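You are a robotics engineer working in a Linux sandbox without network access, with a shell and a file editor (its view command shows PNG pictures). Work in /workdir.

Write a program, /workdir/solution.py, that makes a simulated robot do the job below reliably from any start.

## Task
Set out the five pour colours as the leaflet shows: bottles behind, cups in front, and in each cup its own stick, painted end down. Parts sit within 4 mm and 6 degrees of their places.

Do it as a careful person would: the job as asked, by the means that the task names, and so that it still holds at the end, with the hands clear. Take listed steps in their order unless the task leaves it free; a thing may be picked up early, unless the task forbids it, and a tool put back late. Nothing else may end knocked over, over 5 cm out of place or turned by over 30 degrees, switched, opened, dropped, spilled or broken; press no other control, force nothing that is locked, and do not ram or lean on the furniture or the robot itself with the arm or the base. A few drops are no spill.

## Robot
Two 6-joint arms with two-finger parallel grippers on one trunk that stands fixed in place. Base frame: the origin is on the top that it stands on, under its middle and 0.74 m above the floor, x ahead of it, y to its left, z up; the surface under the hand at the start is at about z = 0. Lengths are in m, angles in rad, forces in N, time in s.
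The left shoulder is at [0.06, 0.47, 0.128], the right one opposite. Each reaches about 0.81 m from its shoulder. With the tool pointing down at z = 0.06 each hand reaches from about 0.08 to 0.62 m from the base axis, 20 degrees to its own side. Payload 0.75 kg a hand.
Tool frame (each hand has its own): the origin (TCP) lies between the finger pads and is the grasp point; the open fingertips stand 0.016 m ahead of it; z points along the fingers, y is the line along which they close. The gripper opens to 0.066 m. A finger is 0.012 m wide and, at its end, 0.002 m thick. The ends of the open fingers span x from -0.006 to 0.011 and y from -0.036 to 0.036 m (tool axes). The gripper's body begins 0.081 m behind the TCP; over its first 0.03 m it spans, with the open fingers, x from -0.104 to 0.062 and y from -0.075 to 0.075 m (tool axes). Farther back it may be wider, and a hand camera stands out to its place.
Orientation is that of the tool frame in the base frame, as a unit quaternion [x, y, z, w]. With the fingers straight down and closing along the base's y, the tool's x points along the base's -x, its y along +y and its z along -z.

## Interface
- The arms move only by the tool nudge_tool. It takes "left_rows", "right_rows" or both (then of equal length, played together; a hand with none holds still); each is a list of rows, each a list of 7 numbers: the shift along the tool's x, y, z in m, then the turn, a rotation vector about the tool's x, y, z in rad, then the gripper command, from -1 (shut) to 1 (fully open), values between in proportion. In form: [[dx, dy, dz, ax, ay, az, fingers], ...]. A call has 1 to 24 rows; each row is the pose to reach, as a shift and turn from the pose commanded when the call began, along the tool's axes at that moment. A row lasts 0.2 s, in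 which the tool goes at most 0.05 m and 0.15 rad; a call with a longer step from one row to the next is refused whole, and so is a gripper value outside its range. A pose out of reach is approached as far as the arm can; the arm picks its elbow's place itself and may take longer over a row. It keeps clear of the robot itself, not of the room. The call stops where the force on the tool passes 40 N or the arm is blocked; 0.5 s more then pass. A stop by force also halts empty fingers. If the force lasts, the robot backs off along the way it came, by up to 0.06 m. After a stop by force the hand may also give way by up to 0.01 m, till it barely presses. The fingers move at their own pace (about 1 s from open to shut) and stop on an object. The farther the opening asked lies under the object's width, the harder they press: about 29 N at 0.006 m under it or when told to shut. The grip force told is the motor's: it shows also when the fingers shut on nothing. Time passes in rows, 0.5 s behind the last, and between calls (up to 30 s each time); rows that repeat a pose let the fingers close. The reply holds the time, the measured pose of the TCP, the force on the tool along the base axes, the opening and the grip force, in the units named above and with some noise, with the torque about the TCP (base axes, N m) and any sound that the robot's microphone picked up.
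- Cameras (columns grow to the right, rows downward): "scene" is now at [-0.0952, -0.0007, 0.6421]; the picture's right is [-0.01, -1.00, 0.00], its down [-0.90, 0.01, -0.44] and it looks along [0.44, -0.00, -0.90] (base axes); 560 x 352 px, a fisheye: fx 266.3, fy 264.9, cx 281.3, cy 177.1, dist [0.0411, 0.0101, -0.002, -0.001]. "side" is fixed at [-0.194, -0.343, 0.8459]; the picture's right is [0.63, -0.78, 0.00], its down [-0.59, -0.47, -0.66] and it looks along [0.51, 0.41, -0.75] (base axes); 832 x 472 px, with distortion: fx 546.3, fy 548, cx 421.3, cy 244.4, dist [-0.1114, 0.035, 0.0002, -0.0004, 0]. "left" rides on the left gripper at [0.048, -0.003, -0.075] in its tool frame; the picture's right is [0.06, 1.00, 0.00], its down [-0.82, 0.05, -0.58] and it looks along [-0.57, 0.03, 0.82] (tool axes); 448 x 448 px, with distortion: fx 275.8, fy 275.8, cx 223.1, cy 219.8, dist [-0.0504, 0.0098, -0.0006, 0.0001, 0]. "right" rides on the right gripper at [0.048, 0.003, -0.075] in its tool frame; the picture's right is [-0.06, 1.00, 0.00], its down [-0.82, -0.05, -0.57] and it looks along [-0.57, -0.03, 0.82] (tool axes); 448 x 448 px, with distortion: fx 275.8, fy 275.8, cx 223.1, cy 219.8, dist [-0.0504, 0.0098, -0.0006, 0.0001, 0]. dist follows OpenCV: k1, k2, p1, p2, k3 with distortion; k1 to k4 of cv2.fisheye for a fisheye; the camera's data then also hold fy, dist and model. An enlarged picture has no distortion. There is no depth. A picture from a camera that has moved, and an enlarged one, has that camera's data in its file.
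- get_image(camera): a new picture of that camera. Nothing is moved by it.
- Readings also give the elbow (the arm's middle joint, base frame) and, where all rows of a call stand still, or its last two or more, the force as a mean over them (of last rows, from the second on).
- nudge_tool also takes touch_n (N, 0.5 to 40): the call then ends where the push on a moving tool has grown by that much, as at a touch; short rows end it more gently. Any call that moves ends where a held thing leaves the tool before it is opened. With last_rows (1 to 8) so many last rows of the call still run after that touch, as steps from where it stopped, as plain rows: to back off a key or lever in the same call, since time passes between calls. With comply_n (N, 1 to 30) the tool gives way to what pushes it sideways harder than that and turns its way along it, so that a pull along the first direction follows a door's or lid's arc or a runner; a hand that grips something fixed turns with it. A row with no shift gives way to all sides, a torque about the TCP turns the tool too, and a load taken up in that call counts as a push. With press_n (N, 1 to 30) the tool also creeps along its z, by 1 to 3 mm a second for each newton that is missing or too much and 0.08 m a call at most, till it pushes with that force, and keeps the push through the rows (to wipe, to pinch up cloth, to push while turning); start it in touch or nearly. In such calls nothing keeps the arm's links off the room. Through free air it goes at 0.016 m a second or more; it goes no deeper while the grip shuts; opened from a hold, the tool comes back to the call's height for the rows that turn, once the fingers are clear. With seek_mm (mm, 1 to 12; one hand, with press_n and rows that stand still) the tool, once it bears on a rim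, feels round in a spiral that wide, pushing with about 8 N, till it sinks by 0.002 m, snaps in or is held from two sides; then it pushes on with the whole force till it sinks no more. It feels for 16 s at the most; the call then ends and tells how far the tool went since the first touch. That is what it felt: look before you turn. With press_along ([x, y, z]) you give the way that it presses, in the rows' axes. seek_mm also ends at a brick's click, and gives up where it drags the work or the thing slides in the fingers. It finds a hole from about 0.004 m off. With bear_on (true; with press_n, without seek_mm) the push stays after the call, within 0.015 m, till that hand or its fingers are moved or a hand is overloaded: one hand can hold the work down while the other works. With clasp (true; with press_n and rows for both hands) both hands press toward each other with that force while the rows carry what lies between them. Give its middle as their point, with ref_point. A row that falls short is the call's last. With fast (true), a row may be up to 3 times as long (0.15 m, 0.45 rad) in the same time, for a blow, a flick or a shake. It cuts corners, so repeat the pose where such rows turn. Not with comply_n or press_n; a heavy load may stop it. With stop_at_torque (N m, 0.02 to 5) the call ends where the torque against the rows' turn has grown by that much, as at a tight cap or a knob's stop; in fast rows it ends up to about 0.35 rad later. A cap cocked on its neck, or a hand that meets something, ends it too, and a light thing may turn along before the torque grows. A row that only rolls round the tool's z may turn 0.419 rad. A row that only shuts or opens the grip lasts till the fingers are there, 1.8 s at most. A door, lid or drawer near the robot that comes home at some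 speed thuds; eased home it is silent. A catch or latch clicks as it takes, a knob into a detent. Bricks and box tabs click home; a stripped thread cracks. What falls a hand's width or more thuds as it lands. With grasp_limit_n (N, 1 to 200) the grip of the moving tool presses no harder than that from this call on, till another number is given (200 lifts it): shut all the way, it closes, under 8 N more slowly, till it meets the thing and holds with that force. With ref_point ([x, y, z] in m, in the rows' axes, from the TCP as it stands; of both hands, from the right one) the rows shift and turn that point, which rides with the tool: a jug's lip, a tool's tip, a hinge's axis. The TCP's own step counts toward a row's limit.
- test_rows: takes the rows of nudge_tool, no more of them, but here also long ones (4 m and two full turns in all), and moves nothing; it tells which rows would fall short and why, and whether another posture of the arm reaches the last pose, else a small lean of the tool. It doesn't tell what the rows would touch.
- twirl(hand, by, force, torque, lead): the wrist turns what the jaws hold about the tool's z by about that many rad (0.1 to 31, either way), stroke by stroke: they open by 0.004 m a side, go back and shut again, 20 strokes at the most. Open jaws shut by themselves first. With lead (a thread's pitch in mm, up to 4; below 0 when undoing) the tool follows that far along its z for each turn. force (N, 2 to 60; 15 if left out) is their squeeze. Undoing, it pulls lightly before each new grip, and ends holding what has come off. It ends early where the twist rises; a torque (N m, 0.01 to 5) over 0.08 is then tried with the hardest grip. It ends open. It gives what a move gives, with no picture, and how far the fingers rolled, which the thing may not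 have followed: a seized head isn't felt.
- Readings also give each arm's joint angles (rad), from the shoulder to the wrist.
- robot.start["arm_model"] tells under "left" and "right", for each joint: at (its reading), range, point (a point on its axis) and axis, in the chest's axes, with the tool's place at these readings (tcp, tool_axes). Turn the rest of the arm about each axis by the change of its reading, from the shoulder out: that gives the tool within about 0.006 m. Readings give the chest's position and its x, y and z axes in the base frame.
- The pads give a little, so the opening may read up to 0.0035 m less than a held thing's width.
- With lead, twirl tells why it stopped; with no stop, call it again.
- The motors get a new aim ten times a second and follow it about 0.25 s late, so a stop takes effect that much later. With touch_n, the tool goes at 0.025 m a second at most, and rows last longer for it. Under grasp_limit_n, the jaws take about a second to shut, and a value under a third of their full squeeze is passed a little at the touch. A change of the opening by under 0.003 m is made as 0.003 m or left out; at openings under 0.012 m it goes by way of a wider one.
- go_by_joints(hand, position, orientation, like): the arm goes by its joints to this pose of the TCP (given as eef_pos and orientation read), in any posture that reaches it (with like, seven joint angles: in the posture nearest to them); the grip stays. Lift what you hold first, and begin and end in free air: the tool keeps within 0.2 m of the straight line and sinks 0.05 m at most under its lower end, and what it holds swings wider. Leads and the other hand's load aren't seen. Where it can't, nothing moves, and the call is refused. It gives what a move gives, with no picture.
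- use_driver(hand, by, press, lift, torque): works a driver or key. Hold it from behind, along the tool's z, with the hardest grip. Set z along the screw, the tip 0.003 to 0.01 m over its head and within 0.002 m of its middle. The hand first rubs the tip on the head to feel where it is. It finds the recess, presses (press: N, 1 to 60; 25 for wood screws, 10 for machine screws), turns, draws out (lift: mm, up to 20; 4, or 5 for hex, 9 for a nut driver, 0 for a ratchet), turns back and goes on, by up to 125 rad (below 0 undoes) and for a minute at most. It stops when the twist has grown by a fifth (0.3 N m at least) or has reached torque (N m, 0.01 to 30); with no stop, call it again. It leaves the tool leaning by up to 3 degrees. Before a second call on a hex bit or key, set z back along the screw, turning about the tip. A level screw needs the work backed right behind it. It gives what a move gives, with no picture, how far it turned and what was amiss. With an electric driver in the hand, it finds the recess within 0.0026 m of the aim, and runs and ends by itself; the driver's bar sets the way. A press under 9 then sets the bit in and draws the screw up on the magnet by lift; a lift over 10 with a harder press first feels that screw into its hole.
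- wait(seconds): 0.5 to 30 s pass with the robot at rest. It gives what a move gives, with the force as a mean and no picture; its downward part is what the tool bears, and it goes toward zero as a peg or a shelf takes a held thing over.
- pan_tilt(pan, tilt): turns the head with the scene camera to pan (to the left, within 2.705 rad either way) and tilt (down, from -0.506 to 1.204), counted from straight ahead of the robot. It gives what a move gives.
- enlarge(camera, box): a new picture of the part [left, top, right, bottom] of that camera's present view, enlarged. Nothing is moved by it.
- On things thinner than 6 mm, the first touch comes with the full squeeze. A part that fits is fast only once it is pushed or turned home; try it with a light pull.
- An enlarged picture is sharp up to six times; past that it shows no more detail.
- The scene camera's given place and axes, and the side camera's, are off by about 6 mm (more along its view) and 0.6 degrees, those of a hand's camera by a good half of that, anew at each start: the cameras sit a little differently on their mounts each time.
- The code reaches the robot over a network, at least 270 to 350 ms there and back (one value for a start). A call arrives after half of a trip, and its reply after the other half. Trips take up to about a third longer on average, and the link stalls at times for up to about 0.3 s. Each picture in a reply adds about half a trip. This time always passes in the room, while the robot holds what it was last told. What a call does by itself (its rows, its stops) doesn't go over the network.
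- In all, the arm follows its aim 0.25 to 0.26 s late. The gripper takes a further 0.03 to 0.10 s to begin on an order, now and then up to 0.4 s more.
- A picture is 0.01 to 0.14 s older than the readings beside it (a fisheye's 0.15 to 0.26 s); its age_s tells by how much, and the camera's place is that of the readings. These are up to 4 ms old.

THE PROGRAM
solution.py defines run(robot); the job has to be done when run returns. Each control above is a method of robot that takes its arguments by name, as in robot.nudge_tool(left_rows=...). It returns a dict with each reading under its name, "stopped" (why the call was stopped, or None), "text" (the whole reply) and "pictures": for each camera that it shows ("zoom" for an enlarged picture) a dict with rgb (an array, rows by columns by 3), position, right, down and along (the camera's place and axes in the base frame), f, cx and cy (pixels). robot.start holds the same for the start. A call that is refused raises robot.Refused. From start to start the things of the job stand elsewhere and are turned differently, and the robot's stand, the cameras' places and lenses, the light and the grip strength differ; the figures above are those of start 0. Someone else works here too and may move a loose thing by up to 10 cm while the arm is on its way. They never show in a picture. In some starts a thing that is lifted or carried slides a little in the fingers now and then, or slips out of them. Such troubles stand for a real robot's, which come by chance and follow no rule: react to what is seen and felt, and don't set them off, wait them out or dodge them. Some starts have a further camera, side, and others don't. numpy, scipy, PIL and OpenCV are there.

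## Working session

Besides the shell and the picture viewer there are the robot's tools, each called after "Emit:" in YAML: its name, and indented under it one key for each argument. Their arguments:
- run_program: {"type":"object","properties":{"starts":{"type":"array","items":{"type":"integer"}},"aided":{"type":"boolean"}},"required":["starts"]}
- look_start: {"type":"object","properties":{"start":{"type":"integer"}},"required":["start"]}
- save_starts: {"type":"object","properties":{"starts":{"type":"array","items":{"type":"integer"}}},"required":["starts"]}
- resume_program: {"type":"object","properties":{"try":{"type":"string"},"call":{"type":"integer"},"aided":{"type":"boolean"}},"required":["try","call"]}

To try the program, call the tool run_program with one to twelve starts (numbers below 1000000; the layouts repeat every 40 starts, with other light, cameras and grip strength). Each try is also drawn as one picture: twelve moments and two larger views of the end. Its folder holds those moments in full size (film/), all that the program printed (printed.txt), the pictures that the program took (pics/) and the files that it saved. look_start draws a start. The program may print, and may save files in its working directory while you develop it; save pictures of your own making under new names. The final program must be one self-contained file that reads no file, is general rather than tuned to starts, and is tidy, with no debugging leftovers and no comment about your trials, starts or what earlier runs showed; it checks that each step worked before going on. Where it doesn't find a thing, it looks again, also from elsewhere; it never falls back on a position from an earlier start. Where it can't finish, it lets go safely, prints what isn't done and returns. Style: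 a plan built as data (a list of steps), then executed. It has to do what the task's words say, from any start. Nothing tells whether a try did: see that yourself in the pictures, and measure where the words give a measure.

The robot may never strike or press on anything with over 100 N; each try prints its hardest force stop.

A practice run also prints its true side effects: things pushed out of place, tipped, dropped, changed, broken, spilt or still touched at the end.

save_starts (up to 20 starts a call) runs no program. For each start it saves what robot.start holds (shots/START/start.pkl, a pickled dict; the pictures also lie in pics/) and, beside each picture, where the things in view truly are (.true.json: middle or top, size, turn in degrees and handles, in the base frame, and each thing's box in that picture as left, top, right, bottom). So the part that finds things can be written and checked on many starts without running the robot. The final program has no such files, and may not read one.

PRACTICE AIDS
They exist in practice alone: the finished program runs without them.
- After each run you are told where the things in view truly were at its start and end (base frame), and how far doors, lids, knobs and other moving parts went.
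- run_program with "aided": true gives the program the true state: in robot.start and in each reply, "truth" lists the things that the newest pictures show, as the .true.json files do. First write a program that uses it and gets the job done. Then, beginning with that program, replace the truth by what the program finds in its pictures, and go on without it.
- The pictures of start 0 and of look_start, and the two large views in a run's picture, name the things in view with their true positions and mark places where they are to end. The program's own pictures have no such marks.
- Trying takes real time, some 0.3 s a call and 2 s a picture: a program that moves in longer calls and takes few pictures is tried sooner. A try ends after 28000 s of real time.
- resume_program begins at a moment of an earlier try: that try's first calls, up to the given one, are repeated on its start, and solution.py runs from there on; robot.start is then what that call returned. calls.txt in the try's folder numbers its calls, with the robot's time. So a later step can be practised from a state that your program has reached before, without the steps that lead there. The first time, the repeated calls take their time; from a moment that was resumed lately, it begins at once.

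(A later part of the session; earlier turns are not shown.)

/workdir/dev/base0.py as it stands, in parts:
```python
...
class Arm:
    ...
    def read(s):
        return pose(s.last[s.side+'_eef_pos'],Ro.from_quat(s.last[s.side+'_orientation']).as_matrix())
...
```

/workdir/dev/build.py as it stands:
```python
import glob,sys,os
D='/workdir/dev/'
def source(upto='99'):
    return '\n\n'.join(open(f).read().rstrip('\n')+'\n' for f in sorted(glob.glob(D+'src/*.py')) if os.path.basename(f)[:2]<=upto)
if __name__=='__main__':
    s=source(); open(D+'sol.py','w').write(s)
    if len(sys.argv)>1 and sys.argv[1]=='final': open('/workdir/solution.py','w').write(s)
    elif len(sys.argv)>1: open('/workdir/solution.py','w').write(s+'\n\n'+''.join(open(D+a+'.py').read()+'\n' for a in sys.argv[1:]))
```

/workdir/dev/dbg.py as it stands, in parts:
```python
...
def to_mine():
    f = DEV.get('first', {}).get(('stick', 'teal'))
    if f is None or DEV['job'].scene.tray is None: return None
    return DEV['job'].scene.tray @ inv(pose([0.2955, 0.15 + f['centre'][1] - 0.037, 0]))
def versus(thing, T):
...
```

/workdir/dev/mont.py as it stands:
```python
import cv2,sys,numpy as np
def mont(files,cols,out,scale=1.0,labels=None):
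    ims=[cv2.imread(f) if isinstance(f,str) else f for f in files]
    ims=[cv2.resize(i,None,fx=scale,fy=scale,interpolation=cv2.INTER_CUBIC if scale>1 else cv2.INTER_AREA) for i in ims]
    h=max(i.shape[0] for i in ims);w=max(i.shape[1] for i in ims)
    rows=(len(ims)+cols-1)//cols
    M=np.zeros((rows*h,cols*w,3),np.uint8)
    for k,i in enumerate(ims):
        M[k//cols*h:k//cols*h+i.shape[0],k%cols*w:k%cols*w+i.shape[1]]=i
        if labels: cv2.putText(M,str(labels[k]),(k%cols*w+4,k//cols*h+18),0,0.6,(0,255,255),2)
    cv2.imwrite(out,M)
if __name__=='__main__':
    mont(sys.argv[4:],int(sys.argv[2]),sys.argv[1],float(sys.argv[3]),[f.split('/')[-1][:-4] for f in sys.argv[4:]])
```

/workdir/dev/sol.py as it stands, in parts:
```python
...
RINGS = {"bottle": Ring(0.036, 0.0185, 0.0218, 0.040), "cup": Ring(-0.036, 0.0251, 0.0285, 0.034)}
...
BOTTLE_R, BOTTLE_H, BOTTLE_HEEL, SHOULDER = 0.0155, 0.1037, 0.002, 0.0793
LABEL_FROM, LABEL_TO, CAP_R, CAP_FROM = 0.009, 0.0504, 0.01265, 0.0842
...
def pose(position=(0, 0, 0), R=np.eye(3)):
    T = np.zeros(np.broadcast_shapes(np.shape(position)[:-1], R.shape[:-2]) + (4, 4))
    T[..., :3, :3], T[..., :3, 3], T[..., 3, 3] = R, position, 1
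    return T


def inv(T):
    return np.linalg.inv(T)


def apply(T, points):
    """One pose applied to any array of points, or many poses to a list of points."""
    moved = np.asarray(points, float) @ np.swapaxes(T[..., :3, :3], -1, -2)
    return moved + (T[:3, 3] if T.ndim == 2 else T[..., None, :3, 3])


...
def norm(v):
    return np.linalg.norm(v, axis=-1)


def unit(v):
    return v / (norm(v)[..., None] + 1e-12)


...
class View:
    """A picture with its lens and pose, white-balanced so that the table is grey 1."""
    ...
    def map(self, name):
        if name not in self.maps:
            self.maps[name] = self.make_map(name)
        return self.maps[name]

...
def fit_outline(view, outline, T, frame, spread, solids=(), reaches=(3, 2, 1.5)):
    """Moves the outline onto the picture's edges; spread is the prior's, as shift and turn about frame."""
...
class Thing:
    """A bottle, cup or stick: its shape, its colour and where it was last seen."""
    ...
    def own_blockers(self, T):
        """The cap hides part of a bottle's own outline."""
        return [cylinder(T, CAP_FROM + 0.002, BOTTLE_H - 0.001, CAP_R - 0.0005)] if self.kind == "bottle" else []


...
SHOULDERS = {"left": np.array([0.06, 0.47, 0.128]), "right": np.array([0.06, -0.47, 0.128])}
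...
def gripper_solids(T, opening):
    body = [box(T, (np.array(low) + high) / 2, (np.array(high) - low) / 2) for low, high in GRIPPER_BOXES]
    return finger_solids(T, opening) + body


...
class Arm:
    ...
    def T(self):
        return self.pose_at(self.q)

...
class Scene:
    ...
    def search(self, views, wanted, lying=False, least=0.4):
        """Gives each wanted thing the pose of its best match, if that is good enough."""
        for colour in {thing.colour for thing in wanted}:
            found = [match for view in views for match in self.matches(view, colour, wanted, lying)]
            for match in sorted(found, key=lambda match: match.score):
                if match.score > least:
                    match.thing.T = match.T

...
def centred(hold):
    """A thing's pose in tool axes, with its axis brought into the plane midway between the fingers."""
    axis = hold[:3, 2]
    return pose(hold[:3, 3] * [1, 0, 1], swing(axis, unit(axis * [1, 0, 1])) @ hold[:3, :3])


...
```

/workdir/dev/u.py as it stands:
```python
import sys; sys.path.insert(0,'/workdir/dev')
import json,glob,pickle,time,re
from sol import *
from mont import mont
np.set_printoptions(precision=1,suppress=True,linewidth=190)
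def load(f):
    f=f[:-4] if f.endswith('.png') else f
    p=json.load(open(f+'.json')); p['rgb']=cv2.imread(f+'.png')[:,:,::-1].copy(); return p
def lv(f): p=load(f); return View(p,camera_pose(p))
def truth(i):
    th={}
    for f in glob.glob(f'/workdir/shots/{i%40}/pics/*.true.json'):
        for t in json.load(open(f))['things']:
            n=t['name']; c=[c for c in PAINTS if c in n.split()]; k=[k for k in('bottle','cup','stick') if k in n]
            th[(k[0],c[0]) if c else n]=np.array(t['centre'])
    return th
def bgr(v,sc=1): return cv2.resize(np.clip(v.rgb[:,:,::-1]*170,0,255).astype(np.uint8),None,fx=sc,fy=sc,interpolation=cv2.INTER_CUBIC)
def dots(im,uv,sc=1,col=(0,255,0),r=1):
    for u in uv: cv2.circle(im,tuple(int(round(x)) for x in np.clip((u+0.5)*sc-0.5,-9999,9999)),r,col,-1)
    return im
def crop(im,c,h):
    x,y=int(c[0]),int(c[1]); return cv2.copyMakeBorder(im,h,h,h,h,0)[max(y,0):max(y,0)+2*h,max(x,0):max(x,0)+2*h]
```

```bash
cd /workdir/dev; python3 build.py; sed -i "s|pose(\[0.2955, 0.15 + f\['centre'\]\[1\] - 0.037, 0\])|pose([0.2965, 0.15 + round((f['centre'][1] - 0.037) / 0.05) * 0.05, 0])|" dbg.py; grep -n "0.2965" dbg.py
cat > rh.py <<'E'
# errors of the in-hand estimate at the last look before lowering
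from u import *
rows=[]
for d in sorted(glob.glob('/workdir/runs/%s_*'%sys.argv[1])):
    if d.endswith('start20'): continue
    R=pickle.load(open(d+'/rec.pkl','rb')); L=open(d+'/log.txt').read().split('\n')
    f=R[0]['truth'][('stick','teal')]['centre'][1]-0.037; sh=round(f/.05)*.05; tray=R[-1]['tray']
    print(d[-7:],'stick bias %.1f'%((f-sh)*1e3),'tray',tray[:3,3]*1e3,'yaw %.2f'%np.degrees(np.arctan2(tray[1,0],tray[0,0])))
    C=tray@inv(pose([.2965,.15+sh,0]))
    for i,l in enumerate(L):
        if 'settle' in l and 'learn' in L[i-1]:
            c=int(L[i-1].split('/')[0]); e=[e for e in R if e['kind']=='look' and e['picture'].get('call')==c]
            if not e or not e[0]['load'] or e[0]['load'][0]=='stick': continue
            e=e[0]; k=e['load']; t=e['truth'][k]
            fits=[x for x in L[i-7:i] if 'fit '+k[0] in x]
            m=np.array(re.search(r'err \[([^\]]*)\]',fits[0]).group(1).split(),float)
            m+= (apply(e['C'],t['centre'])-apply(C,t['centre']))*1e3
            tc=apply(inv(pose([.2965,.15+sh,0])),t['centre'])*1e3
            if abs(tc[0]-(36 if k[0]=='bottle' else -36))>10: continue
            off=np.array([tc[0]-(36 if k[0]=='bottle' else -36),(tc[1]+40)%80-40])
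            hit=any('not go down' in x for x in L[i:i+4])
            ty=e['tool'][:3,1]; tx=np.cross(ty,Z)
            g=[re.search(r'\[([^\]]*)\]',x).group(1).split()[:3] for x in L[i:i+3] if 'glide' in x or 'settle' in x]
            rows.append((k[0],e['side'],m,off,hit,m@ty,m@unit(tx)))
            if hit or k[0]=='bottle' and norm(m[:2])>1.8: print('  ',c,k,e['side'],'err',m,'true off',off,'tilt',t['tilt'],'HIT' if hit else '',g, 'ty',ty[:2])
for k in('bottle','cup'):
  for s in('left','right'):
    r=[x for x in rows if x[0]==k and x[1]==s]
    if r: print(k,s,len(r),'err',np.mean([x[2] for x in r],0),np.std([x[2] for x in r],0),'off',np.mean([x[3] for x in r],0),np.std([x[3] for x in r],0),'tool y,x',np.mean([x[5:] for x in r],0),np.std([x[5:] for x in r],0))
E
python3 rh.py 017
```

```text
34:    return DEV['job'].scene.tray @ inv(pose([0.2965, 0.15 + round((f['centre'][1] - 0.037) / 0.05) * 0.05, 0]))
start10 stick bias 0.0 tray [293.4 139.3  -0. ] yaw -0.62
   76 ('bottle', 'violet') left err [ 0.1  2.2 -0.8] true off [ 0.5 -2. ] tilt 2 HIT [['-0.7', '0.6', '0.6'], ['-1.8', '3.2', '-7.6']] ty [ 1. -0.]
start11 stick bias 1.0 tray [302.6  51.4  -0. ] yaw -0.47
   197 ('bottle', 'copper') left err [-1.   1.6 -0.2] true off [ 0.5 -1. ] tilt 1  [['0.6', '-0.6', '-0.6'], ['0.8', '0.3', '-0.4'], ['-0.2', '0.', '0.1']] ty [0.8 0.6]
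start12 stick bias 0.0 tray [292.   44.1  -0. ] yaw 0.09
   92 ('bottle', 'berry') right err [-0.4 -1.8  0.4] true off [0.5 1. ] tilt 1  [['-0.2', '0.7', '0.6'], ['-0.1', '0.1', '0.7'], ['-0.1', '0.', '-0.1']] ty [-0.9  0.5]
start14 stick bias 1.0 tray [289.4  44.5   0. ] yaw -0.15
start15 stick bias 1.0 tray [296.  156.8  -0. ] yaw 0.62
   163 ('bottle', 'gold') right err [-1.  -0.3  0.1] true off [0.5 1. ] tilt 1 HIT [['0.4', '-0.6', '-0.'], ['-0.7', '-1.', '-7.8']] ty [-0.9  0.5]
   175 ('bottle', 'gold') right err [-0.7 -1.5  0.6] true off [0.5 2. ] tilt 1 HIT [['0.3', '-0.5', '0.2'], ['-0.1', '-0.8', '-8.']] ty [-0.9  0.5]
start16 stick bias 1.0 tray [291.5 141.6   0. ] yaw -0.17
start17 stick bias 1.0 tray [294.3  50.3   0. ] yaw 0.19
   199 ('bottle', 'copper') left err [-0.3  1.6  0.4] true off [ 0.5 -2. ] tilt 1 HIT [['-0.1', '0.6', '-0.2'], ['-1.7', '1.5', '-7.4']] ty [0.8 0.6]
start18 stick bias 0.0 tray [288.9 142.8  -0. ] yaw 0.31
   161 ('bottle', 'teal') left err [-0.8  1.7 -0.3] true off [ 1.5 -2. ] tilt 1  [['-0.5', '0.5', '-0.8'], ['0.5', '0.4', '-0.7'], ['0.1', '0.2', '-0.5']] ty [0.8 0.6]
start19 stick bias 0.0 tray [294.1  49.6   0. ] yaw 0.46
   76 ('bottle', 'violet') right err [-2.   0.5  2.8] true off [0.5 0. ] tilt 0  [['0.3', '1.', '2.2'], ['-0.', '0.1', '0.3'], ['-0.', '0.2', '-0.6']] ty [-0.9  0.5]
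   95 ('bottle', 'berry') right err [-1.8  0.  -1.6] true off [1.5 1. ] tilt 1  [['-1.', '0.3', '-0.2'], ['1.1', '-0.4', '-1.'], ['-0.1', '-0.4', '-0.2']] ty [-0.9  0.5]
   161 ('bottle', 'gold') right err [-0.   3.7 -0.1] true off [-0.5 -2. ] tilt 6 HIT [['-0.7', '0.1', '-0.1'], ['-1.3', '-5.3', '-6.9']] ty [-0.8  0.6]
   174 ('bottle', 'gold') right err [-4.7 -0.8  1.7] true off [1.5 1. ] tilt 1  [['-0.1', '-0.2', '0.4'], ['-0.8', '0.6', '0.'], ['0.', '-0.5', '-1.4']] ty [-0.8  0.6]
start21 stick bias 1.0 tray [291.4 154.4   0. ] yaw 0.39
start22 stick bias 1.0 tray [286.5 103.8   0. ] yaw -0.09
   132 ('bottle', 'teal') left err [-0.1  1.4 -0.3] true off [ 1.5 -2. ] tilt 0 HIT [['-1.6', '0.7', '0.5'], ['-1.3', '1.1', '-7.3']] ty [0.8 0.6]
bottle left 30 err [-0.2  1.  -0.3] [0.5 0.5 0.6] off [ 0.5 -1.2] [0.9 0.8] tool y,x [ 0.4 -1. ] [0.3 0.6]
bottle right 31 err [-0.6 -0.7  0.3] [0.9 0.9 0.7] off [0.5 0.7] [0.7 0.8] tool y,x [ 0.1 -0.9] [0.9 0.9]
cup left 55 err [-0.2  0.4  0.3] [0.4 0.4 0.4] off [ 0.4 -0.6] [0.6 0.8] tool y,x [ 0.2 -0.4] [0.4 0.4]
```

```bash
cd /workdir/dev; python3 - <<'E'
import json
t=json.load(open('/workdir/start0/pics/000_scene.true.json')) if __import__('os').path.exists('/workdir/start0/pics/000_scene.true.json') else json.load(open('/workdir/shots/0/pics/000_scene.true.json'))
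for x in t['things']:
    if 'teal' in x['name'] or not any(k in x['name'] for k in('bottle','cup','stick')): print(x)
E
cat shape.py
```

```text
{'name': 'sealed teal bottle', 'centre': [0.524, -0.19, 0.052], 'size': [0.033, 0.033, 0.104], 'yaw': 28.0, 'tilt': 0, 'foot_top_z': [0.0, 0.104], 'box': [328, 66, 344, 95]}
{'name': 'teal class cup', 'centre': [0.432, 0.546, 0.035], 'size': [0.056, 0.056, 0.07], 'yaw': -37.0, 'tilt': 0, 'foot_top_z': [0.0, 0.07], 'box': [101, 99, 125, 126]}
{'name': 'teal tipped stick', 'centre': [0.455, 0.037, 0.063], 'size': [0.014, 0.002, 0.114], 'yaw': -90.0, 'tilt': 3, 'foot_top_z': [0.006, 0.12], 'box': [261, 79, 267, 101]}
{'name': 'kitchen roll', 'centre': [0.72, 0.7, 0.115], 'size': [0.112, 0.112, 0.23], 'yaw': -70.0, 'tilt': 0, 'foot_top_z': [0.0, 0.23], 'box': [62, 9, 132, 87]}
# calibrate shape constants on recorded pictures with truth:  shape.py kind run...
from u import *
import sol
HALF=dict(bottle=.052,cup=.035,stick=.057)
def records(runs):
    for r in runs:
        for d in sorted(glob.glob(f'/workdir/runs/{r}*')):
            for e in pickle.load(open(d+'/rec.pkl','rb')): e['dir']=d; yield e
def cases(kind,runs,minscale=1200):
    for e in records(runs):
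        if e['kind']=='learn' or e['C'] is None or e['picture']['call']<60 and e['kind']=='look': continue
        v=View(e['picture'],e['T'],e['white'])
        for k,t in e['truth'].items():
            if k[0]==kind and t['call']==e['picture']['call'] and t['tilt']==0 and round(t['centre'][2]-HALF[kind],3) in(0,0.012):
                T=pose(apply(e['C'],t['centre'])-Z*HALF[kind]); th=Thing(*k)
                if v.scale(T[:3,3]+Z*.05)>minscale and v.holds(v.px(apply(T,[[0,0,0],[0,0,.08]])),15).all():
                    S=tray_solids(e['tray'])+[s for kk,TT in e['things'].items() if kk!=k and TT is not None for s in Thing(*kk).solids(TT)]
                    if e['kind']=='look': S+=finger_solids(e['tool'],e['width'])
                    yield dict(v=v,th=th,T=T,S=S,name=e['dir'][-10:]+'/%d'%e['picture']['call'])
if __name__=='__main__':
    kind=sys.argv[1]; C=list(cases(kind,sys.argv[2:],900 if kind=='cup' else 1200)); print(len(C))
    names=dict(bottle='BOTTLE_R BOTTLE_HEEL SHOULDER LABEL_FROM LABEL_TO CAP_R CAP_FROM BOTTLE_H',cup='CUP_RIM_R CUP_BEAD CUP_H')[kind].split()
    def score():
        s=0
        for c in C:
            p,uv,n,nm=project_outline(c['v'],c['th'].outline,c['F'],c['S']+c['th'].own_blockers(c['F']))
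            if len(p): s+=np.clip(fall(c['v'],nm,uv[:,None],n),0,.15).mean()
        return s
    for it in range(4):
        for c in C:
            T=snap(c['v'],c['th'].outline,shifted(c['T'],grid(steps(.004,.0005),steps(.004,.0005),[0])),c['S'])
            f=fit_outline(c['v'],c['th'].outline,T,T,[.003,.003,.0002,.002,.002,.002],c['S']+c['th'].own_blockers(T)); c['F']=f.T; c['share']=f.share
        C=[c for c in C if c['share']>0.2]
        print(len(C),'share',np.percentile([c['share'] for c in C],[10,50,90]).round(2).tolist(),'xy',np.std([offset(c['T'],c['F'])[:2] for c in C],0)*1e3,{n:round(getattr(sol,n)*1e3,2) for n in names})
        for n in names:
            x=getattr(sol,n); ds=np.array([0,-.15,.15,-.4,.4,-1,1])*1e-3*(1 if n.endswith('_R') else 2); sc=[]
            for d in ds: setattr(sol,n,x+d); sc.append(score())
            setattr(sol,n,x+ds[np.argmax(sc)])
    ims=[]
    for c in sorted(C,key=lambda c:-c['v'].scale(c['T'][:3,3]))[:12]:
        sc=2500/c['v'].scale(c['T'][:3,3]+Z*.05)*1.3; im=dots(bgr(c['v'],sc),project_outline(c['v'],c['th'].outline,c['F'],c['S']+c['th'].own_blockers(c['F']))[1],sc); ims.append(crop(im,c['v'].px(apply(c['F'],Z*.05))*sc,180))
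    mont(ims,6,f'm_{kind}.png')
```

```bash
cd /workdir/dev; cat > rh2.py <<'E'
from u import *
import sol, types
from multiprocessing import Pool
cases=[]
for d in sorted(glob.glob('/workdir/runs/017_*')):
    if d.endswith('start20'): continue
    R=pickle.load(open(d+'/rec.pkl','rb'))
    sh=round((R[0]['truth'][('stick','teal')]['centre'][1]-0.037)/.05)*.05; C=R[-1]['tray']@inv(pose([.2965,.15+sh,0]))
    L=[e for e in R if e['kind']=='look']
    for a,e in zip(L,L[1:]):
        if e['load'] and e['load'][0]==sys.argv[1] and a['load']==e['load']:
            t=e['truth'][e['load']]; c=apply(C,t['centre'])
            if t['call']==e['picture']['call'] and abs(t['centre'][0]-(.3325 if sys.argv[1]=='bottle' else .2605))<.006 and norm(e['tool'][:3,3]-a['tool'][:3,3])<.02: cases.append((e,c,t['tilt']))
def one(a):
    i,P=a
    for k,v in P.items(): setattr(sol,k,v)
    e,c,tilt=cases[i]; v=View(e['picture'],e['T'],e['white']); th=Thing(*e['load']); T=e['tool']; h=centred(e['hold'])
    hands=gripper_solids(T,e['width'])[:-1]
    f=fit_outline(v,th.outline,T@h,T,[0.004,0.0006,0.004,0.006,0.08,0.006],hands+th.own_blockers(T@h),(5,3,2,1.5))
    ty=T[:3,1]; tx=unit(np.cross(Z,ty)); B=np.array([tx,ty,Z]); H=.052 if th.kind=='bottle' else .035
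    return np.r_[B@(apply(f.T,Z*H)-c)*1e3,(B@f.T[:3,2])[:2]*1e3,f.share*100,tilt]
base={k:getattr(sol,k) for k in 'BOTTLE_R BOTTLE_HEEL CAP_R LABEL_FROM LABEL_TO SHOULDER'.split()}
with Pool(8) as p:
  for P in eval(sys.argv[2]):
    r=np.array(p.map(one,[(i,{**base,**P}) for i in range(len(cases))])); r=r[r[:,5]>35]
    print(P,len(r),'med',np.median(r,0),'std',r.std(0))
E
nproc; python3 rh2.py bottle "[{},dict(BOTTLE_R=.0158),dict(BOTTLE_R=.016),dict(BOTTLE_R=.0163),dict(BOTTLE_R=.016,CAP_R=.013)]"; python3 rh2.py cup "[{}]"
```

```text
2
{} 68 med [ 1.   0.2 -0.  -1.7  1.  56.   1. ] std [ 0.8  0.5  0.7 12.4  7.   6.6  0.8]
{'BOTTLE_R': 0.0158} 68 med [ 0.7  0.2 -0.   4.   1.3 52.5  1. ] std [ 1.   0.5  0.8 13.8  7.8  5.5  0.8]
{'BOTTLE_R': 0.016} 69 med [ 0.5  0.2 -0.   7.2  1.  51.2  1. ] std [ 1.3  0.6  0.8 14.5  7.9  5.9  1.5]
{'BOTTLE_R': 0.0163} 68 med [ 0.3  0.2 -0.  11.6  1.9 52.   1. ] std [ 1.1  0.5  0.9 15.2  8.3  6.3  0.8]
{'BOTTLE_R': 0.016, 'CAP_R': 0.013} 68 med [ 0.2  0.2 -0.7 -2.   0.8 52.   1. ] std [ 0.9  0.6  0.8 13.5  8.1  6.   0.8]
{} 55 med [ 0.4  0.2  0.3 -1.1  2.4 59.8  0. ] std [0.4 0.4 0.4 5.3 3.7 6.3 0.5]
```

```bash
cd /workdir/dev; cat > rh3.py <<'E'
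from u import *
rows=[]
for d in sorted(glob.glob('/workdir/runs/%s_*'%sys.argv[1])):
    if d.endswith('017_start20'): continue
    R=pickle.load(open(d+'/rec.pkl','rb'))
    sh=round((R[0]['truth'][('stick','teal')]['centre'][1]-0.037)/.05)*.05
    L=[e for e in R if e['kind']=='look']
    for a,e in zip(L,L[1:]):
        if a['load'] and a['load'][0]!='stick' and not e['load'] and e['side']==a['side']:
            t=e['truth'][a['load']]; k=a['load'][0]; c=(np.array(t['centre'])-[.2965+RINGS[k].x,.15+sh,0])*1e3
            if abs(c[0])<6 and t['tilt']<3:
                o=np.array([c[0],(c[1]+40)%80-40,0]); ty=a['tool'][:3,1]; tx=unit(np.cross(Z,ty)); rows.append((k,a['side'],np.r_[o[:2],o@tx,o@ty]))
for k in('bottle','cup'):
  for s in('left','right'):
    r=np.array([x[2] for x in rows if x[0]==k and x[1]==s])
    if len(r): print(k,s,len(r),'x y toolx tooly',r.mean(0),r.std(0),abs(r).max(0))
E
python3 rh3.py 017; python3 rh2.py bottle "[dict(BOTTLE_R=.016,CAP_R=.013,**d) for d in [{},dict(BOTTLE_HEEL=.003),dict(BOTTLE_HEEL=.001),dict(LABEL_FROM=.008),dict(LABEL_FROM=.010),dict(LABEL_TO=.0495),dict(LABEL_TO=.0513),dict(SHOULDER=.078),dict(SHOULDER=.0805)]]+[dict(CAP_R=.013),dict(CAP_R=.0128,BOTTLE_R=.0158)]"
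```

```text
bottle left 27 x y toolx tooly [ 0.2 -0.7 -0.6 -0.3] [0.5 0.5 0.6 0.5] [0.5 1.  1.1 1.1]
bottle right 28 x y toolx tooly [ 0.   0.7 -0.6  0.4] [0.6 0.5 0.5 0.5] [1.5 1.  1.1 1.8]
cup left 55 x y toolx tooly [ 0.6 -0.9 -1.1 -0.2] [0.5 0.6 0.5 0.6] [1.5 2.  1.9 1.7]
{'BOTTLE_R': 0.016, 'CAP_R': 0.013} 68 med [ 0.2  0.2 -0.7 -2.   0.8 52.   1. ] std [ 0.9  0.6  0.8 13.5  8.1  6.   0.8]
{'BOTTLE_R': 0.016, 'CAP_R': 0.013, 'BOTTLE_HEEL': 0.003} 68 med [ 0.2  0.2 -0.7 -3.3  1.  52.9  1. ] std [ 0.9  0.6  0.7 14.6  8.2  6.1  0.8]
{'BOTTLE_R': 0.016, 'CAP_R': 0.013, 'BOTTLE_HEEL': 0.001} 67 med [ 0.2  0.2 -0.6 -0.4  1.2 52.4  1. ] std [ 0.9  0.5  0.8 13.5  7.9  5.7  0.8]
{'BOTTLE_R': 0.016, 'CAP_R': 0.013, 'LABEL_FROM': 0.008} 67 med [ 0.1  0.2 -0.7 -1.4  1.  53.2  1. ] std [ 0.9  0.5  0.8 15.8  8.   6.   0.8]
{'BOTTLE_R': 0.016, 'CAP_R': 0.013, 'LABEL_FROM': 0.01} 68 med [ 0.2  0.2 -0.7 -2.8  1.2 51.9  1. ] std [ 0.9  0.6  0.7 14.2  8.   6.3  0.8]
{'BOTTLE_R': 0.016, 'CAP_R': 0.013, 'LABEL_TO': 0.0495} 67 med [-0.1  0.2 -0.8 -1.2  1.7 51.   1. ] std [ 1.1  0.6  0.8 14.8  8.2  6.   0.8]
{'BOTTLE_R': 0.016, 'CAP_R': 0.013, 'LABEL_TO': 0.0513} 68 med [ 0.4  0.2 -0.6 -2.9  0.8 53.2  1. ] std [ 0.9  0.5  0.8 16.2  8.4  6.5  0.8]
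{'BOTTLE_R': 0.016, 'CAP_R': 0.013, 'SHOULDER': 0.078} 67 med [ 0.2  0.2 -0.6 -0.4  1.  52.   1. ] std [ 0.9  0.6  0.8 13.2  8.3  5.7  0.8]
{'BOTTLE_R': 0.016, 'CAP_R': 0.013, 'SHOULDER': 0.0805} 68 med [ 0.1  0.2 -0.7 -1.8  0.5 51.6  1. ] std [ 1.   0.6  0.8 13.4  8.   6.6  0.8]
{'CAP_R': 0.013} 67 med [  0.8   0.2  -0.5 -10.6   0.2  55.    1. ] std [ 0.6  0.5  0.8 12.1  6.2  6.   0.5]
{'CAP_R': 0.0128, 'BOTTLE_R': 0.0158} 68 med [ 0.6  0.2 -0.3 -0.4  1.4 53.1  1. ] std [ 0.9  0.5  0.7 13.8  8.2  6.3  0.8]
```

```bash
cd /workdir/dev; cat > se2.py <<'E'
from u import *
D=pickle.load(open('/workdir/runs/019_start20/self.pkl','rb'))
R=[];Ts=[]
for s,T,t in D:
    if s=='mast' or ('fall short' in t and "robot's body" not in t): continue
    S=SHOULDERS[s]*[1,1,0]; M=np.diag([1,1 if s=='left' else -1,1]); 
    Ts.append(pose(-S)@T); R.append("robot's body" in t)
Ts=np.array(Ts); bad=np.array(R); print(len(bad),bad.sum())
print([t for s,T,t in D if "robot's body" in t][0][:600])
p=Ts[:,:3,3]
o=np.argsort(norm(p[:,:2]))
for i in o[:90]:
    r=unit(p[i]*[1,1,0]); print('%d r %.0f z %.0f az %.0f  toolz.r %.2f toolx.r %.2f tooly.r %.2f'%(bad[i],norm(p[i,:2])*1e3,p[i,2]*1e3,np.degrees(np.arctan2(p[i,1],p[i,0])),Ts[i,:3,2]@r,Ts[i,:3,0]@r,Ts[i,:3,1]@r)) if bad[i] or (p[i,2]<.1) else 0
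print(norm(p[bad,:2]).max())
E
python3 se2.py; python3 - <<'E'
import sys; sys.path.insert(0,'/workdir/dev')
from u import *
o=[]
for i in range(40):
    for k,c in truth(i).items():
        if k[0] in('cup','bottle'):
            for s in SHOULDERS:
                r=norm((c-SHOULDERS[s])[:2])
                if r<.2: o.append((round(r*1e3),i,k,s[0],int(np.degrees(np.arctan2(*(c-SHOULDERS[s])[1::-1])))))
print(sorted(o))
E
grep -n -E "PICK|TROUBLE" /workdir/runs/017_start20/log.txt | head -12 | cut -c1-150
```

```text
450 24
left hand would fall short: row 2 (row 2: the arm would meet the robot's body; short by 0.004 m and 0.0 rad; no clear posture reaches the last pose from here; it does with the tool turned by [0.052, 0.262, 0.0] rad about the base axes)
1 r 121 z 158 az -42  toolz.r 0.48 toolx.r -0.38 tooly.r -0.79
1 r 125 z 70 az 27  toolz.r -0.12 toolx.r 0.10 tooly.r -0.99
1 r 127 z 83 az -3  toolz.r 0.00 toolx.r 0.56 tooly.r 0.83
1 r 130 z 61 az -87  toolz.r -0.27 toolx.r 0.21 tooly.r -0.94
1 r 131 z 66 az -25  toolz.r -0.15 toolx.r 0.23 tooly.r -0.96
1 r 132 z 159 az -12  toolz.r 0.75 toolx.r -0.60 tooly.r 0.29
1 r 133 z 86 az -31  toolz.r -0.00 toolx.r 0.01 tooly.r -1.00
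1 r 133 z 101 az -7  toolz.r -0.05 toolx.r 0.04 tooly.r 1.00
1 r 133 z 51 az -59  toolz.r 0.00 toolx.r -0.61 tooly.r 0.80
1 r 135 z 89 az 72  toolz.r 0.00 toolx.r -0.05 tooly.r -1.00
1 r 136 z 87 az -26  toolz.r -0.01 toolx.r 0.02 tooly.r -1.00
1 r 136 z 83 az 60  toolz.r 0.00 toolx.r 0.53 tooly.r -0.85
0 r 137 z 61 az -46  toolz.r 0.00 toolx.r -0.98 tooly.r -0.18
1 r 138 z 70 az -23  toolz.r 0.00 toolx.r -0.69 tooly.r -0.73
1 r 138 z 89 az -5  toolz.r -0.20 toolx.r 0.29 tooly.r -0.94
1 r 141 z 58 az 15  toolz.r -0.06 toolx.r 0.14 tooly.r -0.99
0 r 141 z 94 az 25  toolz.r -0.16 toolx.r 0.79 tooly.r -0.59
1 r 143 z 99 az 37  toolz.r 0.00 toolx.r -0.64 tooly.r 0.77
0 r 145 z 77 az 23  toolz.r -0.40 toolx.r 0.59 tooly.r -0.70
1 r 146 z 64 az -4  toolz.r 0.13 toolx.r -0.63 tooly.r 0.76
1 r 150 z 70 az -29  toolz.r -0.21 toolx.r 0.30 tooly.r 0.93
0 r 151 z 81 az -5  toolz.r -0.18 toolx.r 0.42 tooly.r -0.89
0 r 152 z 76 az 25  toolz.r 0.00 toolx.r -0.93 tooly.r -0.36
0.16599175099762967
[(158, 12, ('cup', 'gold'), 'l', -8), (159, 37, ('cup', 'berry'), 'l', -11), (164, 2, ('cup', 'gold'), 'l', -5), (164, 18, ('cup', 'gold'), 'l', 30), (164, 19, ('cup', 'gold'), 'l', -16), (164, 36, ('cup', 'gold'), 'l', 18), (165, 31, ('cup', 'gold'), 'l', 11), (166, 11, ('cup', 'berry'), 'l', -48), (167, 16, ('cup', 'berry'), 'l', -22), (167, 17, ('cup', 'gold'), 'l', -18), (169, 37, ('cup', 'gold'), 'l', 35), (170, 10, ('cup', 'gold'), 'l', 23), (170, 18, ('cup', 'berry'), 'l', -14), (170, 38, ('cup', 'gold'), 'l', 32), (171, 26, ('cup', 'berry'), 'l', -39), (171, 36, ('cup', 'berry'), 'l', -11), (172, 20, ('cup', 'gold'), 'l', -36), (173, 27, ('cup', 'berry'), 'l', -37), (176, 21, ('cup', 'berry'), 'l', -18), (179, 16, ('cup', 'gold'), 'l', 24), (179, 32, ('cup', 'gold'), 'l', 18), (182, 3,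 ('cup', 'gold'), 'l', 39), (182, 21, ('cup', 'gold'), 'l', 34), (183, 0, ('cup', 'berry'), 'l', -57), (183, 6, ('cup', 'gold'), 'l', 6), (183, 8, ('cup', 'berry'), 'l', -54), (183, 25, ('cup', 'gold'), 'l', 39), (184, 9, ('cup', 'gold'), 'l', -43), (184, 28, ('bottle', 'copper'), 'r', 56), (186, 33, ('cup', 'berry'), 'l', -26), (187, 28, ('cup', 'berry'), 'l', -53), (188, 7, ('cup', 'berry'), 'l', -45), (188, 12, ('cup', 'berry'), 'l', -37), (188, 29, ('cup', 'berry'), 'l', -47), (188, 29, ('cup', 'gold'), 'l', -3), (189, 1, ('cup', 'berry'), 'l', -8), (189, 22, ('cup', 'berry'), 'l', -29), (189, 24, ('cup', 'berry'), 'l', -48), (189, 30, ('cup', 'gold'), 'l', -56), (193, 2, ('bottle', 'copper'), 'r', 42), (194, 13, ('cup', 'berry'), 'l', -24), (195, 20, ('bottle', 'copper'), 'r', 47), (196, 4, ('cup', 'berry'), 'l', -5), (196, 5, ('cup', 'berry'), 'l', -6), (198, 13, ('bottle', 'copper'), 'r', 58), (198, 22, ('cup', 'gold'), 'l', 3)]
58:57/131s  PICK right the violet bottle tilt 10 cost 0.1 [ 385.8 -243.     0. ] err [-0.9  0.4 -0. ] tilt 0.0/0
94:77/170s  PICK right the berry bottle tilt -0 cost 0.0 [ 189.1 -159.1    0. ] err [-1.1  0.1 -0. ] tilt 0.0/0
130:97/210s  PICK right the teal bottle tilt -0 cost 1.1 [ 530.2 -192.1    0. ] err [-0.7 -0.9 -0. ] tilt 0.0/0
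166:120/267s  PICK left the teal bottle tilt -0 cost 0.1 [131.4  -0.3   0.7] err [-1.  -0.1  0.7] tilt 0.5/0
203:143/317s  PICK right the gold bottle tilt -0 cost 0.0 [ 480.1 -330.3    0. ] err [-0.1  0.6 -0. ] tilt 0.0/0
239:162/351s  PICK right the copper bottle tilt -0 cost 1.0 [ 198.3 -332.6    0. ] err [ 0.1 -1.3 -0. ] tilt 0.0/0
275:184/402s  PICK left the copper bottle tilt -0 cost 0.1 [131.   -1.2   0.4] err [-1.7 -0.9  0.4] tilt 0.6/0
306:199/437s TROUBLE the copper bottle does not go down
338:217/464s  PICK left the gold cup tilt 20 cost 0.7 [211.2 364.5   0. ] err [2.  1.8 0. ] tilt 0.0/0
386:243/516s TROUBLE the gold cup does not go down
429:262/546s TROUBLE the gold cup does not go down
472:281/577s TROUBLE the gold cup does not go down
```

```bash
cd /workdir/dev; cat >> se2.py <<'E'
print('----')
from scipy.optimize import differential_evolution
def gap(x,Ts):
    a,z0,r1,z1,z2,r2,h,cx=x
    P=apply(Ts,np.array([[0,y,z0] for y in np.linspace(-a,a,5)]+[[0,0,z] for z in np.linspace(z1,z2,5)]))
    P=P-[cx,0,0]; P[...,2]-=np.clip(P[...,2],0,h)
    return (norm(P)-np.r_[[r1]*5,[r2]*5]).min(1)
def loss(x):
    g=gap(x,Ts); return np.maximum(g[bad]+.001,0).sum()+np.maximum(.001-g[~bad],0).sum()
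r=differential_evolution(loss,[(.02,.09),(-.13,-.05),(.05,.16),(-.12,0),(-.25,-.1),(.05,.16),(0.05,.25),(-.03,.03)],seed=1,maxiter=300,tol=1e-4)
g=gap(r.x,Ts); print(r.x*1e3,r.fun,np.sort(g[bad])[::-1][:6]*1e3,np.sort(g[~bad])[:8]*1e3)
for i in np.where(bad)[0]:
    if norm(p[i,:2])>.148: r_=unit(p[i]*[1,1,0]); print(p[i]*1e3,r_@Ts[i,:3,:3]*100,g[i]*1e3)
R=pickle.load(open('/workdir/runs/017_start20/rec.pkl','rb'))
for e in R:
    if e['kind']=='look' and 217<e['picture']['call']<232: T=pose(-SHOULDERS['left']*[1,1,0])@e['reading']; print(e['picture']['call'],T[:3,3]*1e3,unit(T[:3,3]*[1,1,0])@T[:3,:3]*100,gap(r.x,T[None])*1e3)
E
python3 se2.py | sed -n '/----/,$p'; sed -n 338,352p /workdir/runs/017_start20/log.txt | cut -c1-150
```

```text
----
[  23.   -56.9  151.9  -27.9 -115.3  134.6   64.3    1.1] 0.04997055034192365 [ 3.3  2.4  1.4 -0.3 -0.8 -0.8] [-10.3  -7.7  -7.4  -5.1  -3.2   1.    1.    1. ]
[  72.4 -136.6   71.2] [-63.4 -77.3   0. ] -0.8336743665001145
[130.4 -73.5  69.5] [ 30.4  93.  -20.8] 1.4443160970768476
[ 101.4 -120.3   59.9] [72.6 68.7  0. ] -0.8425489647154449
[150.1  58.5  58.5] [-20.2  97.9   0. ] -5.1705090784003875
[106.7 127.2  59.4] [11.4 99.3  0. ] -0.25680469400590766
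[119.4 100.7  64.5] [ 5.7 99.6 -7.1] -3.1683669702586292
[104.7 116.6  64.8] [ 54.9 -83.6   0. ] -3.154398985655782
221 [ 125.6 -108.8  102.8] [-17.6 -98.4   3.6] [17.3]
228 [ 129.4 -104.   126.3] [-14.9 -98.9   2.1] [31.9]
217/464s  PICK left the gold cup tilt 20 cost 0.7 [211.2 364.5   0. ] err [2.  1.8 0. ] tilt 0.0/0
219/472s    travel left [200.4 354.1 105.6] miss [-0.2  1.3  0.4  3.1 -4.6  0.1]
221/472s    fit cup_gold 84 0.58 moved [-0.6 -0.3  0.3 -0.1  1.4  0. ] err [-1.5 -0.5  0.3] tilt 0.1/0
222/475s       glide l [  3.6   5.1 -15.3   8.   -0.    1.6] F [-1.2 -0.6  3.9] w 66.0
225/479s       settle l [  5.6   5.7 -17.2   6.9   0.3  -3.4] F [-1.  -1.3  3.3] w 66.0
226/481s    fingers left 53.4 5.1 [-0.1 -2.   3.8]
227/483s       glide l [ -0.2   0.1 -29.6   3.8  -4.9 -72.4] F [-0.3 -0.5 -4. ] w 53.3
228/483s    fit cup_gold 81 0.59 moved [ 0.8  0.5 -0.5 -3.3 -1.5  0. ] err [-0.1  0.3 -0.7] tilt 0.5/0
228/483s    fit cup_gold 81 0.59 moved [ 0.8  0.5 -0.5 -3.3 -1.5  0. ] err [-0.1  0.3 -0.7] tilt 0.5/0
228/483s    fit cup_gold 28 0.19 moved [ -19.2  -19.5   -3.2 -263.7  269.6   -0.4] err [ 25.9  24.5 -18.9] tilt 18.1/0
228/483s    fit cup_gold 38 0.26 moved [-0.   0.1 -0.  -6.8 -0.5 -0.4] err [ 25.9  24.8 -18.9] tilt 17.8/0
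228/483s    hold True [-0.7 -0.2  0.8  3.2  1.2 -1.2]
228/483s  PLACE left the gold cup [ 267.9 -115.6   12. ]
231/494s    travel left [ 251.9 -121.2  157.8] miss [ 13.2  10.4 -31.1  10.7  -3.9   3.9]
232/494s    fit cup_gold 69 0.50 moved [ 0.5 -0.7 -1.1  1.8 -0.9 -0. ] err [-0.4 -0.4 -1.5] tilt 0.3/1
```

```bash
cd /workdir/dev; cat > se3.py <<'E'
from u import *
D=pickle.load(open('/workdir/runs/019_start20/self.pkl','rb'))
R=[];Ts=[]
for s,T,t in D:
    if s=='mast' or ('fall short' in t and "robot's body" not in t): continue
    Ts.append(pose(-SHOULDERS[s]*[1,1,0])@T); R.append("robot's body" in t)
Ts=np.array(Ts); bad=np.array(R); out=[]
for a in(.03,.045,.06,.075):
  for z0 in(-.03,-.05,-.07,-.09,-.11):
    P=apply(Ts,np.array([[0,y,z0] for y in(-a,0,a)]+[[0,0,-.15],[0,0,-.2]]))
    for h in np.arange(.03,.2,.01):
        Q=P.copy(); Q[...,2]-=np.clip(Q[...,2],0,h); g=norm(Q).min(1); lim=g[bad].max()
        out.append(((g[~bad]<lim).sum(),round((lim-g[~bad].min())*1e3),a,z0,round(h,2),round(lim*1e3)))
print(*sorted(out)[:8],sep='\n')
E
python3 se3.py; cat off.py
```

```text
(np.int64(10), 17, 0.03, -0.05, np.float64(0.08), 142)
(np.int64(16), 18, 0.03, -0.07, np.float64(0.08), 152)
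(np.int64(17), 16, 0.03, -0.07, np.float64(0.07), 157)
(np.int64(18), 21, 0.03, -0.05, np.float64(0.09), 140)
(np.int64(20), 19, 0.03, -0.07, np.float64(0.06), 163)
(np.int64(20), 19, 0.03, -0.05, np.float64(0.07), 149)
(np.int64(21), 22, 0.045, -0.07, np.float64(0.09), 139)
(np.int64(22), 20, 0.045, -0.07, np.float64(0.08), 143)
# offline world from truth
from u import *
import sol,os
class FakeRobot:
    def __init__(s,i): s.start=pickle.load(open(f'/workdir/shots/{i}/start.pkl','rb'))
def world(i):
    th=truth(i); sc=Scene(None); shift=th['stick','teal'][1]-0.037
    sc.tray=pose([0.2955,0.15+shift,0]); sc.rack=pose([0.455,-0.043+shift,0]); sc.order=list(PAINTS)
    for f in glob.glob(f'/workdir/shots/{i}/pics/*.true.json'):
        for t in json.load(open(f))['things']:
            if 'leaflet' in t['name']: sc.card=pose(np.array(t['centre'])*[1,1,0],about(Z,np.radians(t['yaw']+90)))@pose(-X*0.0965)
    if sc.card is None: sc.card=pose([0.545,0.15+shift,0])
    for k,t in sc.things.items(): t.T=pose(th[k]*[1,1,0]+Z*RACK_FLOOR*(k[0]=='stick')) if k in th else None
    r=FakeRobot(i); arms=[Arm(r,s) for s in('left','right')]
    for a in arms: a.q=a.joints_for(pose([0.25,0.52*np.sign(SHOULDERS[a.side][1]),0.28],DOWN))
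    return sc,arms,shift
def goal_of(sc,kind,col):
    if kind=='stick': return Goal(sc.tray@pose(socket_centre('cup',col)+[0,-0.012,0.004],about(X,-STICK_LEAN)@about(Z,np.pi/2)),np.array([0,0.012,0.08]))
    return Goal(sc.tray@pose(socket_centre(kind,col)),Z*(RINGS[kind].top-BOARD_TOP+0.008))
def tilt(g): return round(np.degrees(np.arctan2(-g[2,0],-g[2,2])))
if __name__=='__main__':
  for i in map(int,sys.argv[1:]):
    sc,arms,shift=world(i); print('layout',i,round(shift,2),[len(viewpoints(a,sc.tray,sc.solids(),5)) for a in arms]); t0=time.time()
    for kind,cols in(('bottle',(2,3,1,4,0)),('cup',(4,3,2,1,0)),('stick',(1,2,0,4,3))):
        o=[]
        for c in cols:
            t=sc.things[kind,sc.order[c]]; g=goal_of(sc,kind,c); S=sc.solids(t)
            if t.T is None: continue
            if 'S' in os.environ and kind!='stick': t.T=g.T; continue
            ch=transfer(arms,t,STANDING[kind],t.T,g,S); s='%s %s %s %.1f'%(t.colour[:3],ch.arm.side[0] if ch.cost<9e9 else '-',tilt(ch.grasp) if ch.cost<9e9 else '',ch.cost)
            if ch.cost>1.5:
                if kind=='stick':
                    a=transfer(arms[1:],t,GIVING,t.T,None,S)
                    if a.cost<9e9:
                        m,P=meeting(a.arm,inv(a.grasp),arms[0],g,S); s+=' H(%d %.1f %s %.1f %s)'%(tilt(a.grasp),a.cost,tilt(m.grasp) if P is not None else '',m.cost,None if P is None else (P[:3,3]*100).round().astype(int).tolist())
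                    else: s+=' H none'
                else:
                    R=[]
                    for sp in free_spots(t,g,S)[:2]:
                        a=transfer(arms,t,STANDING[kind],t.T,sp,S); b=transfer(arms,t,STANDING[kind],sp.T,g,S); R.append((a.cost+b.cost,a,b,sp))
                    c_,a,b,sp=min(R,key=lambda r:r[0]); s+=' R(%s)'%('none' if c_>9e9 else '%s%d %s%d %.1f %s'%(a.arm.side[0],tilt(a.grasp),b.arm.side[0],tilt(b.grasp),c_,(sp.T[:2,3]*100).round().astype(int).tolist()))
            o.append(s); t.T=g.T
        print('  ',' | '.join(o))
    print('   t',round(time.time()-t0,1))
```

```bash
cd /workdir; grep -n -E "^4(2[5-9]|3[0-9]|4[0-9])/" runs/017_start22/log.txt | cut -c1-190 | grep -v "fit tray"; sed -n '436,443p' runs/017_start22/calls.txt | cut -c1-200; python3 - <<'E'
import pickle,numpy as np
s=pickle.load(open('/workdir/shots/0/start.pkl','rb'))
print([j['range'] for j in s['arm_model']['left']['joints']] if 'joints' in s['arm_model']['left'] else s['arm_model']['left'])
R=pickle.load(open('/workdir/runs/017_start22/rec.pkl','rb'))
for e in R:
    if e['kind']=='look' and 428<e['picture']['call']<446: print(e['picture']['call'],e['side'],e['q'].round(2))
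E
```

```text
650:426/898s    fit stick_gold 53 0.96 moved [ 1.5  3.6 -0.5 44.6 -2.2  9. ] err [-0.4  0.2 -0.6] tilt 2.6/3
651:426/898s  PICK right the gold stick tilt 30 cost 2.2 [445.4 -86.7   5.5] err [-0.4  0.2 -0.6] tilt 2.6/3
652:428/907s    travel right [ 442.1 -116.8  157.9] miss [ 3.2 -2.2 -0.7  6.3  5.7 -4.3]
653:430/910s       glide r [ 0.2 -1.3  1.3  4.5  0.4 -2.1] F [-7.5 -5.1 -0.5] w 26.0
654:430/910s       settle r [ 0.2 -1.3  1.3  4.5  0.4 -2.1] F [-7.5 -5.1 -0.5] w 26.0
655:431/912s    fingers right 0.9 29.8 [-5.1 -3.1  0.1]
656:432/915s       glide r [-1.2 -0.1  0.1  3.4  2.1 -3.8] F [ 1.2  1.  -4.5] w 0.9
657:433/915s    fit stick_gold 53 0.98 moved [ 0.9  0.2 -2.5  9.2 -3.9  3.2] err [-0.7  0.3 -1.9] tilt 2.4/3
658:433/915s    fit stick_gold 54 1.00 moved [ 0.9  1.1 -2.5 19.4 -3.7  3.3] err [-0.7  0.3 -1.9] tilt 2.5/3
659:433/915s    hold True [ 0.6 -0.9  1.1  1.7  0.8 -4.7]
660:433/915s  PLACE right the gold stick [253.  -67.4  17.9]
661:436/927s    travel right [253.4  -4.9 201.8] miss [ 1.8 -1.9 -0.1 -1.3 -2.6 -3.2]
662:438/927s    fit stick_gold 18 0.62 moved [-0.5  0.6  1.6 -1.2 -1.5 -2.9] err [ 0.4  0.2 -3.1] tilt 25.8/26
663:438/927s    fit stick_gold 21 0.72 moved [-0.2  0.6  1.2 -0.   3.3 -3. ] err [ 0.3  0.1 -3.5] tilt 25.7/26
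664:438/927s    hold True [ -1.5   0.9   1.5  -2.7 -19.8   2.9]
666:438/927s    learn right False [ 0.  0.  0.  0. -0.  0.] [-1, 2, -3, -4, 6, -16, -9, -15, 2, 70, 11, 37, 0, 0, -2, 4, 0, 0]
667:439/930s       glide r [-0.3 -0.5 -2.4 -7.   2.3  0.1] F [ 0.3  5.3 -0.6] w 0.9
668:441/930s    fit stick_gold 25 0.81 moved [  1.2   0.    0.1  -3.6 -81.4  36.5] err [-4.5  0.7 -3.8] tilt 26.4/25
669:441/930s    fit stick_gold 24 0.80 moved [  0.6   0.2   0.6  -1.9 -31.3  12. ] err [-5.4  0.7 -3.6] tilt 26.5/25
670:441/930s    hold True [ -0.5  -0.    0.1   3.8 -99.2   0.4]
672:441/930s    learn right False [0. 0. 0. 0. 0. 0.] [-1, 2, -3, -4, 6, -16, -9, -15, 2, 70, 11, 37, 0, 0, -2, 4, 0, 0]
673:441/930s       settle r [ 10.2  -1.2  -3.1  -3.4  92.5 -41.1] F [0 0 0] w 0.9
674:442/934s       glide r [-1.4 -0.7 -1.2  0.4  1.3 -2. ] F [0.9 0.9 2.4] w 0.9
675:443/936s       glide r [-1.  -1.4 -1.1 -3.7 -1.2  1.8] F [ 2.4 13.5  0.4] w 0.9
676:444/938s       settle r [-0.2 -0.8  1.  -2.1  1.3  4.2] F [ 3.  14.7  0.1] w 0.9
677:445/939s    fingers right 29.9 0.2 [2.1 9.9 0.2]
678:446/942s       glide r [ 1.  -0.9  0.6 -5.9  0.1 -4. ] F [ -2.3 -14.6  -2.2] w 29.9
679:449/953s    travel right [ 251.  -516.4  279.5] miss [-1.  -0.6  0.5  1.3  0.6 -2.4]
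436 927.1 s nudge_tool
437 927.4 s get_image
438 927.9 s enlarge
439 929.9 s nudge_tool
440 930.2 s get_image
441 930.6 s enlarge
442 933.7 s nudge_tool
443 936.1 s nudge_tool
{'at': [-0.43616, 0.0363, 0.0, 1.65928, -0.00105, 1.47445, -0.43302], 'range': [[-3.05433, 3.05433], [-1.81514, 1.22173], [0.0, 0.0], [0.03491, 3.10669], [-3.05433, 3.05433], [-1.8326, 2.19911], [-3.05433, 3.05433]], 'point': [[0.06, 0.47, -0.048], [0.06, 0.47, 0.0], [0.06, 0.47, 0.0], [0.1238, 0.4997, 0.2977], [0.3037, 0.5836, 0.2728], [0.3936, 0.6255, 0.2604], [0.3908, 0.6244, 0.1557]], 'axis': [[0.0, 0.0, -1.0], [-0.4225, 0.9064, 0.0], [0.0, 0.0, 0.0], [-0.4225, 0.9064, 0.0], [-0.8993, -0.4192, 0.1244], [-0.4224, 0.9064, 0.0011], [0.0263, 0.011, 0.9996]], 'slides': [False, False, False, False, False, False, False], 'tcp': [0.3884, 0.6233, 0.0607], 'tool_axes': [[-0.9997, -0.0038, 0.0255], [-0.0041, 0.9999, -0.0109], [-0.0255, -0.011, -0.9996]]}
437 right [ 1.41  0.78  0.6  -0.74  1.99  1.01]
440 right [ 1.4   0.78  0.64 -0.72  1.97  1.03]
```

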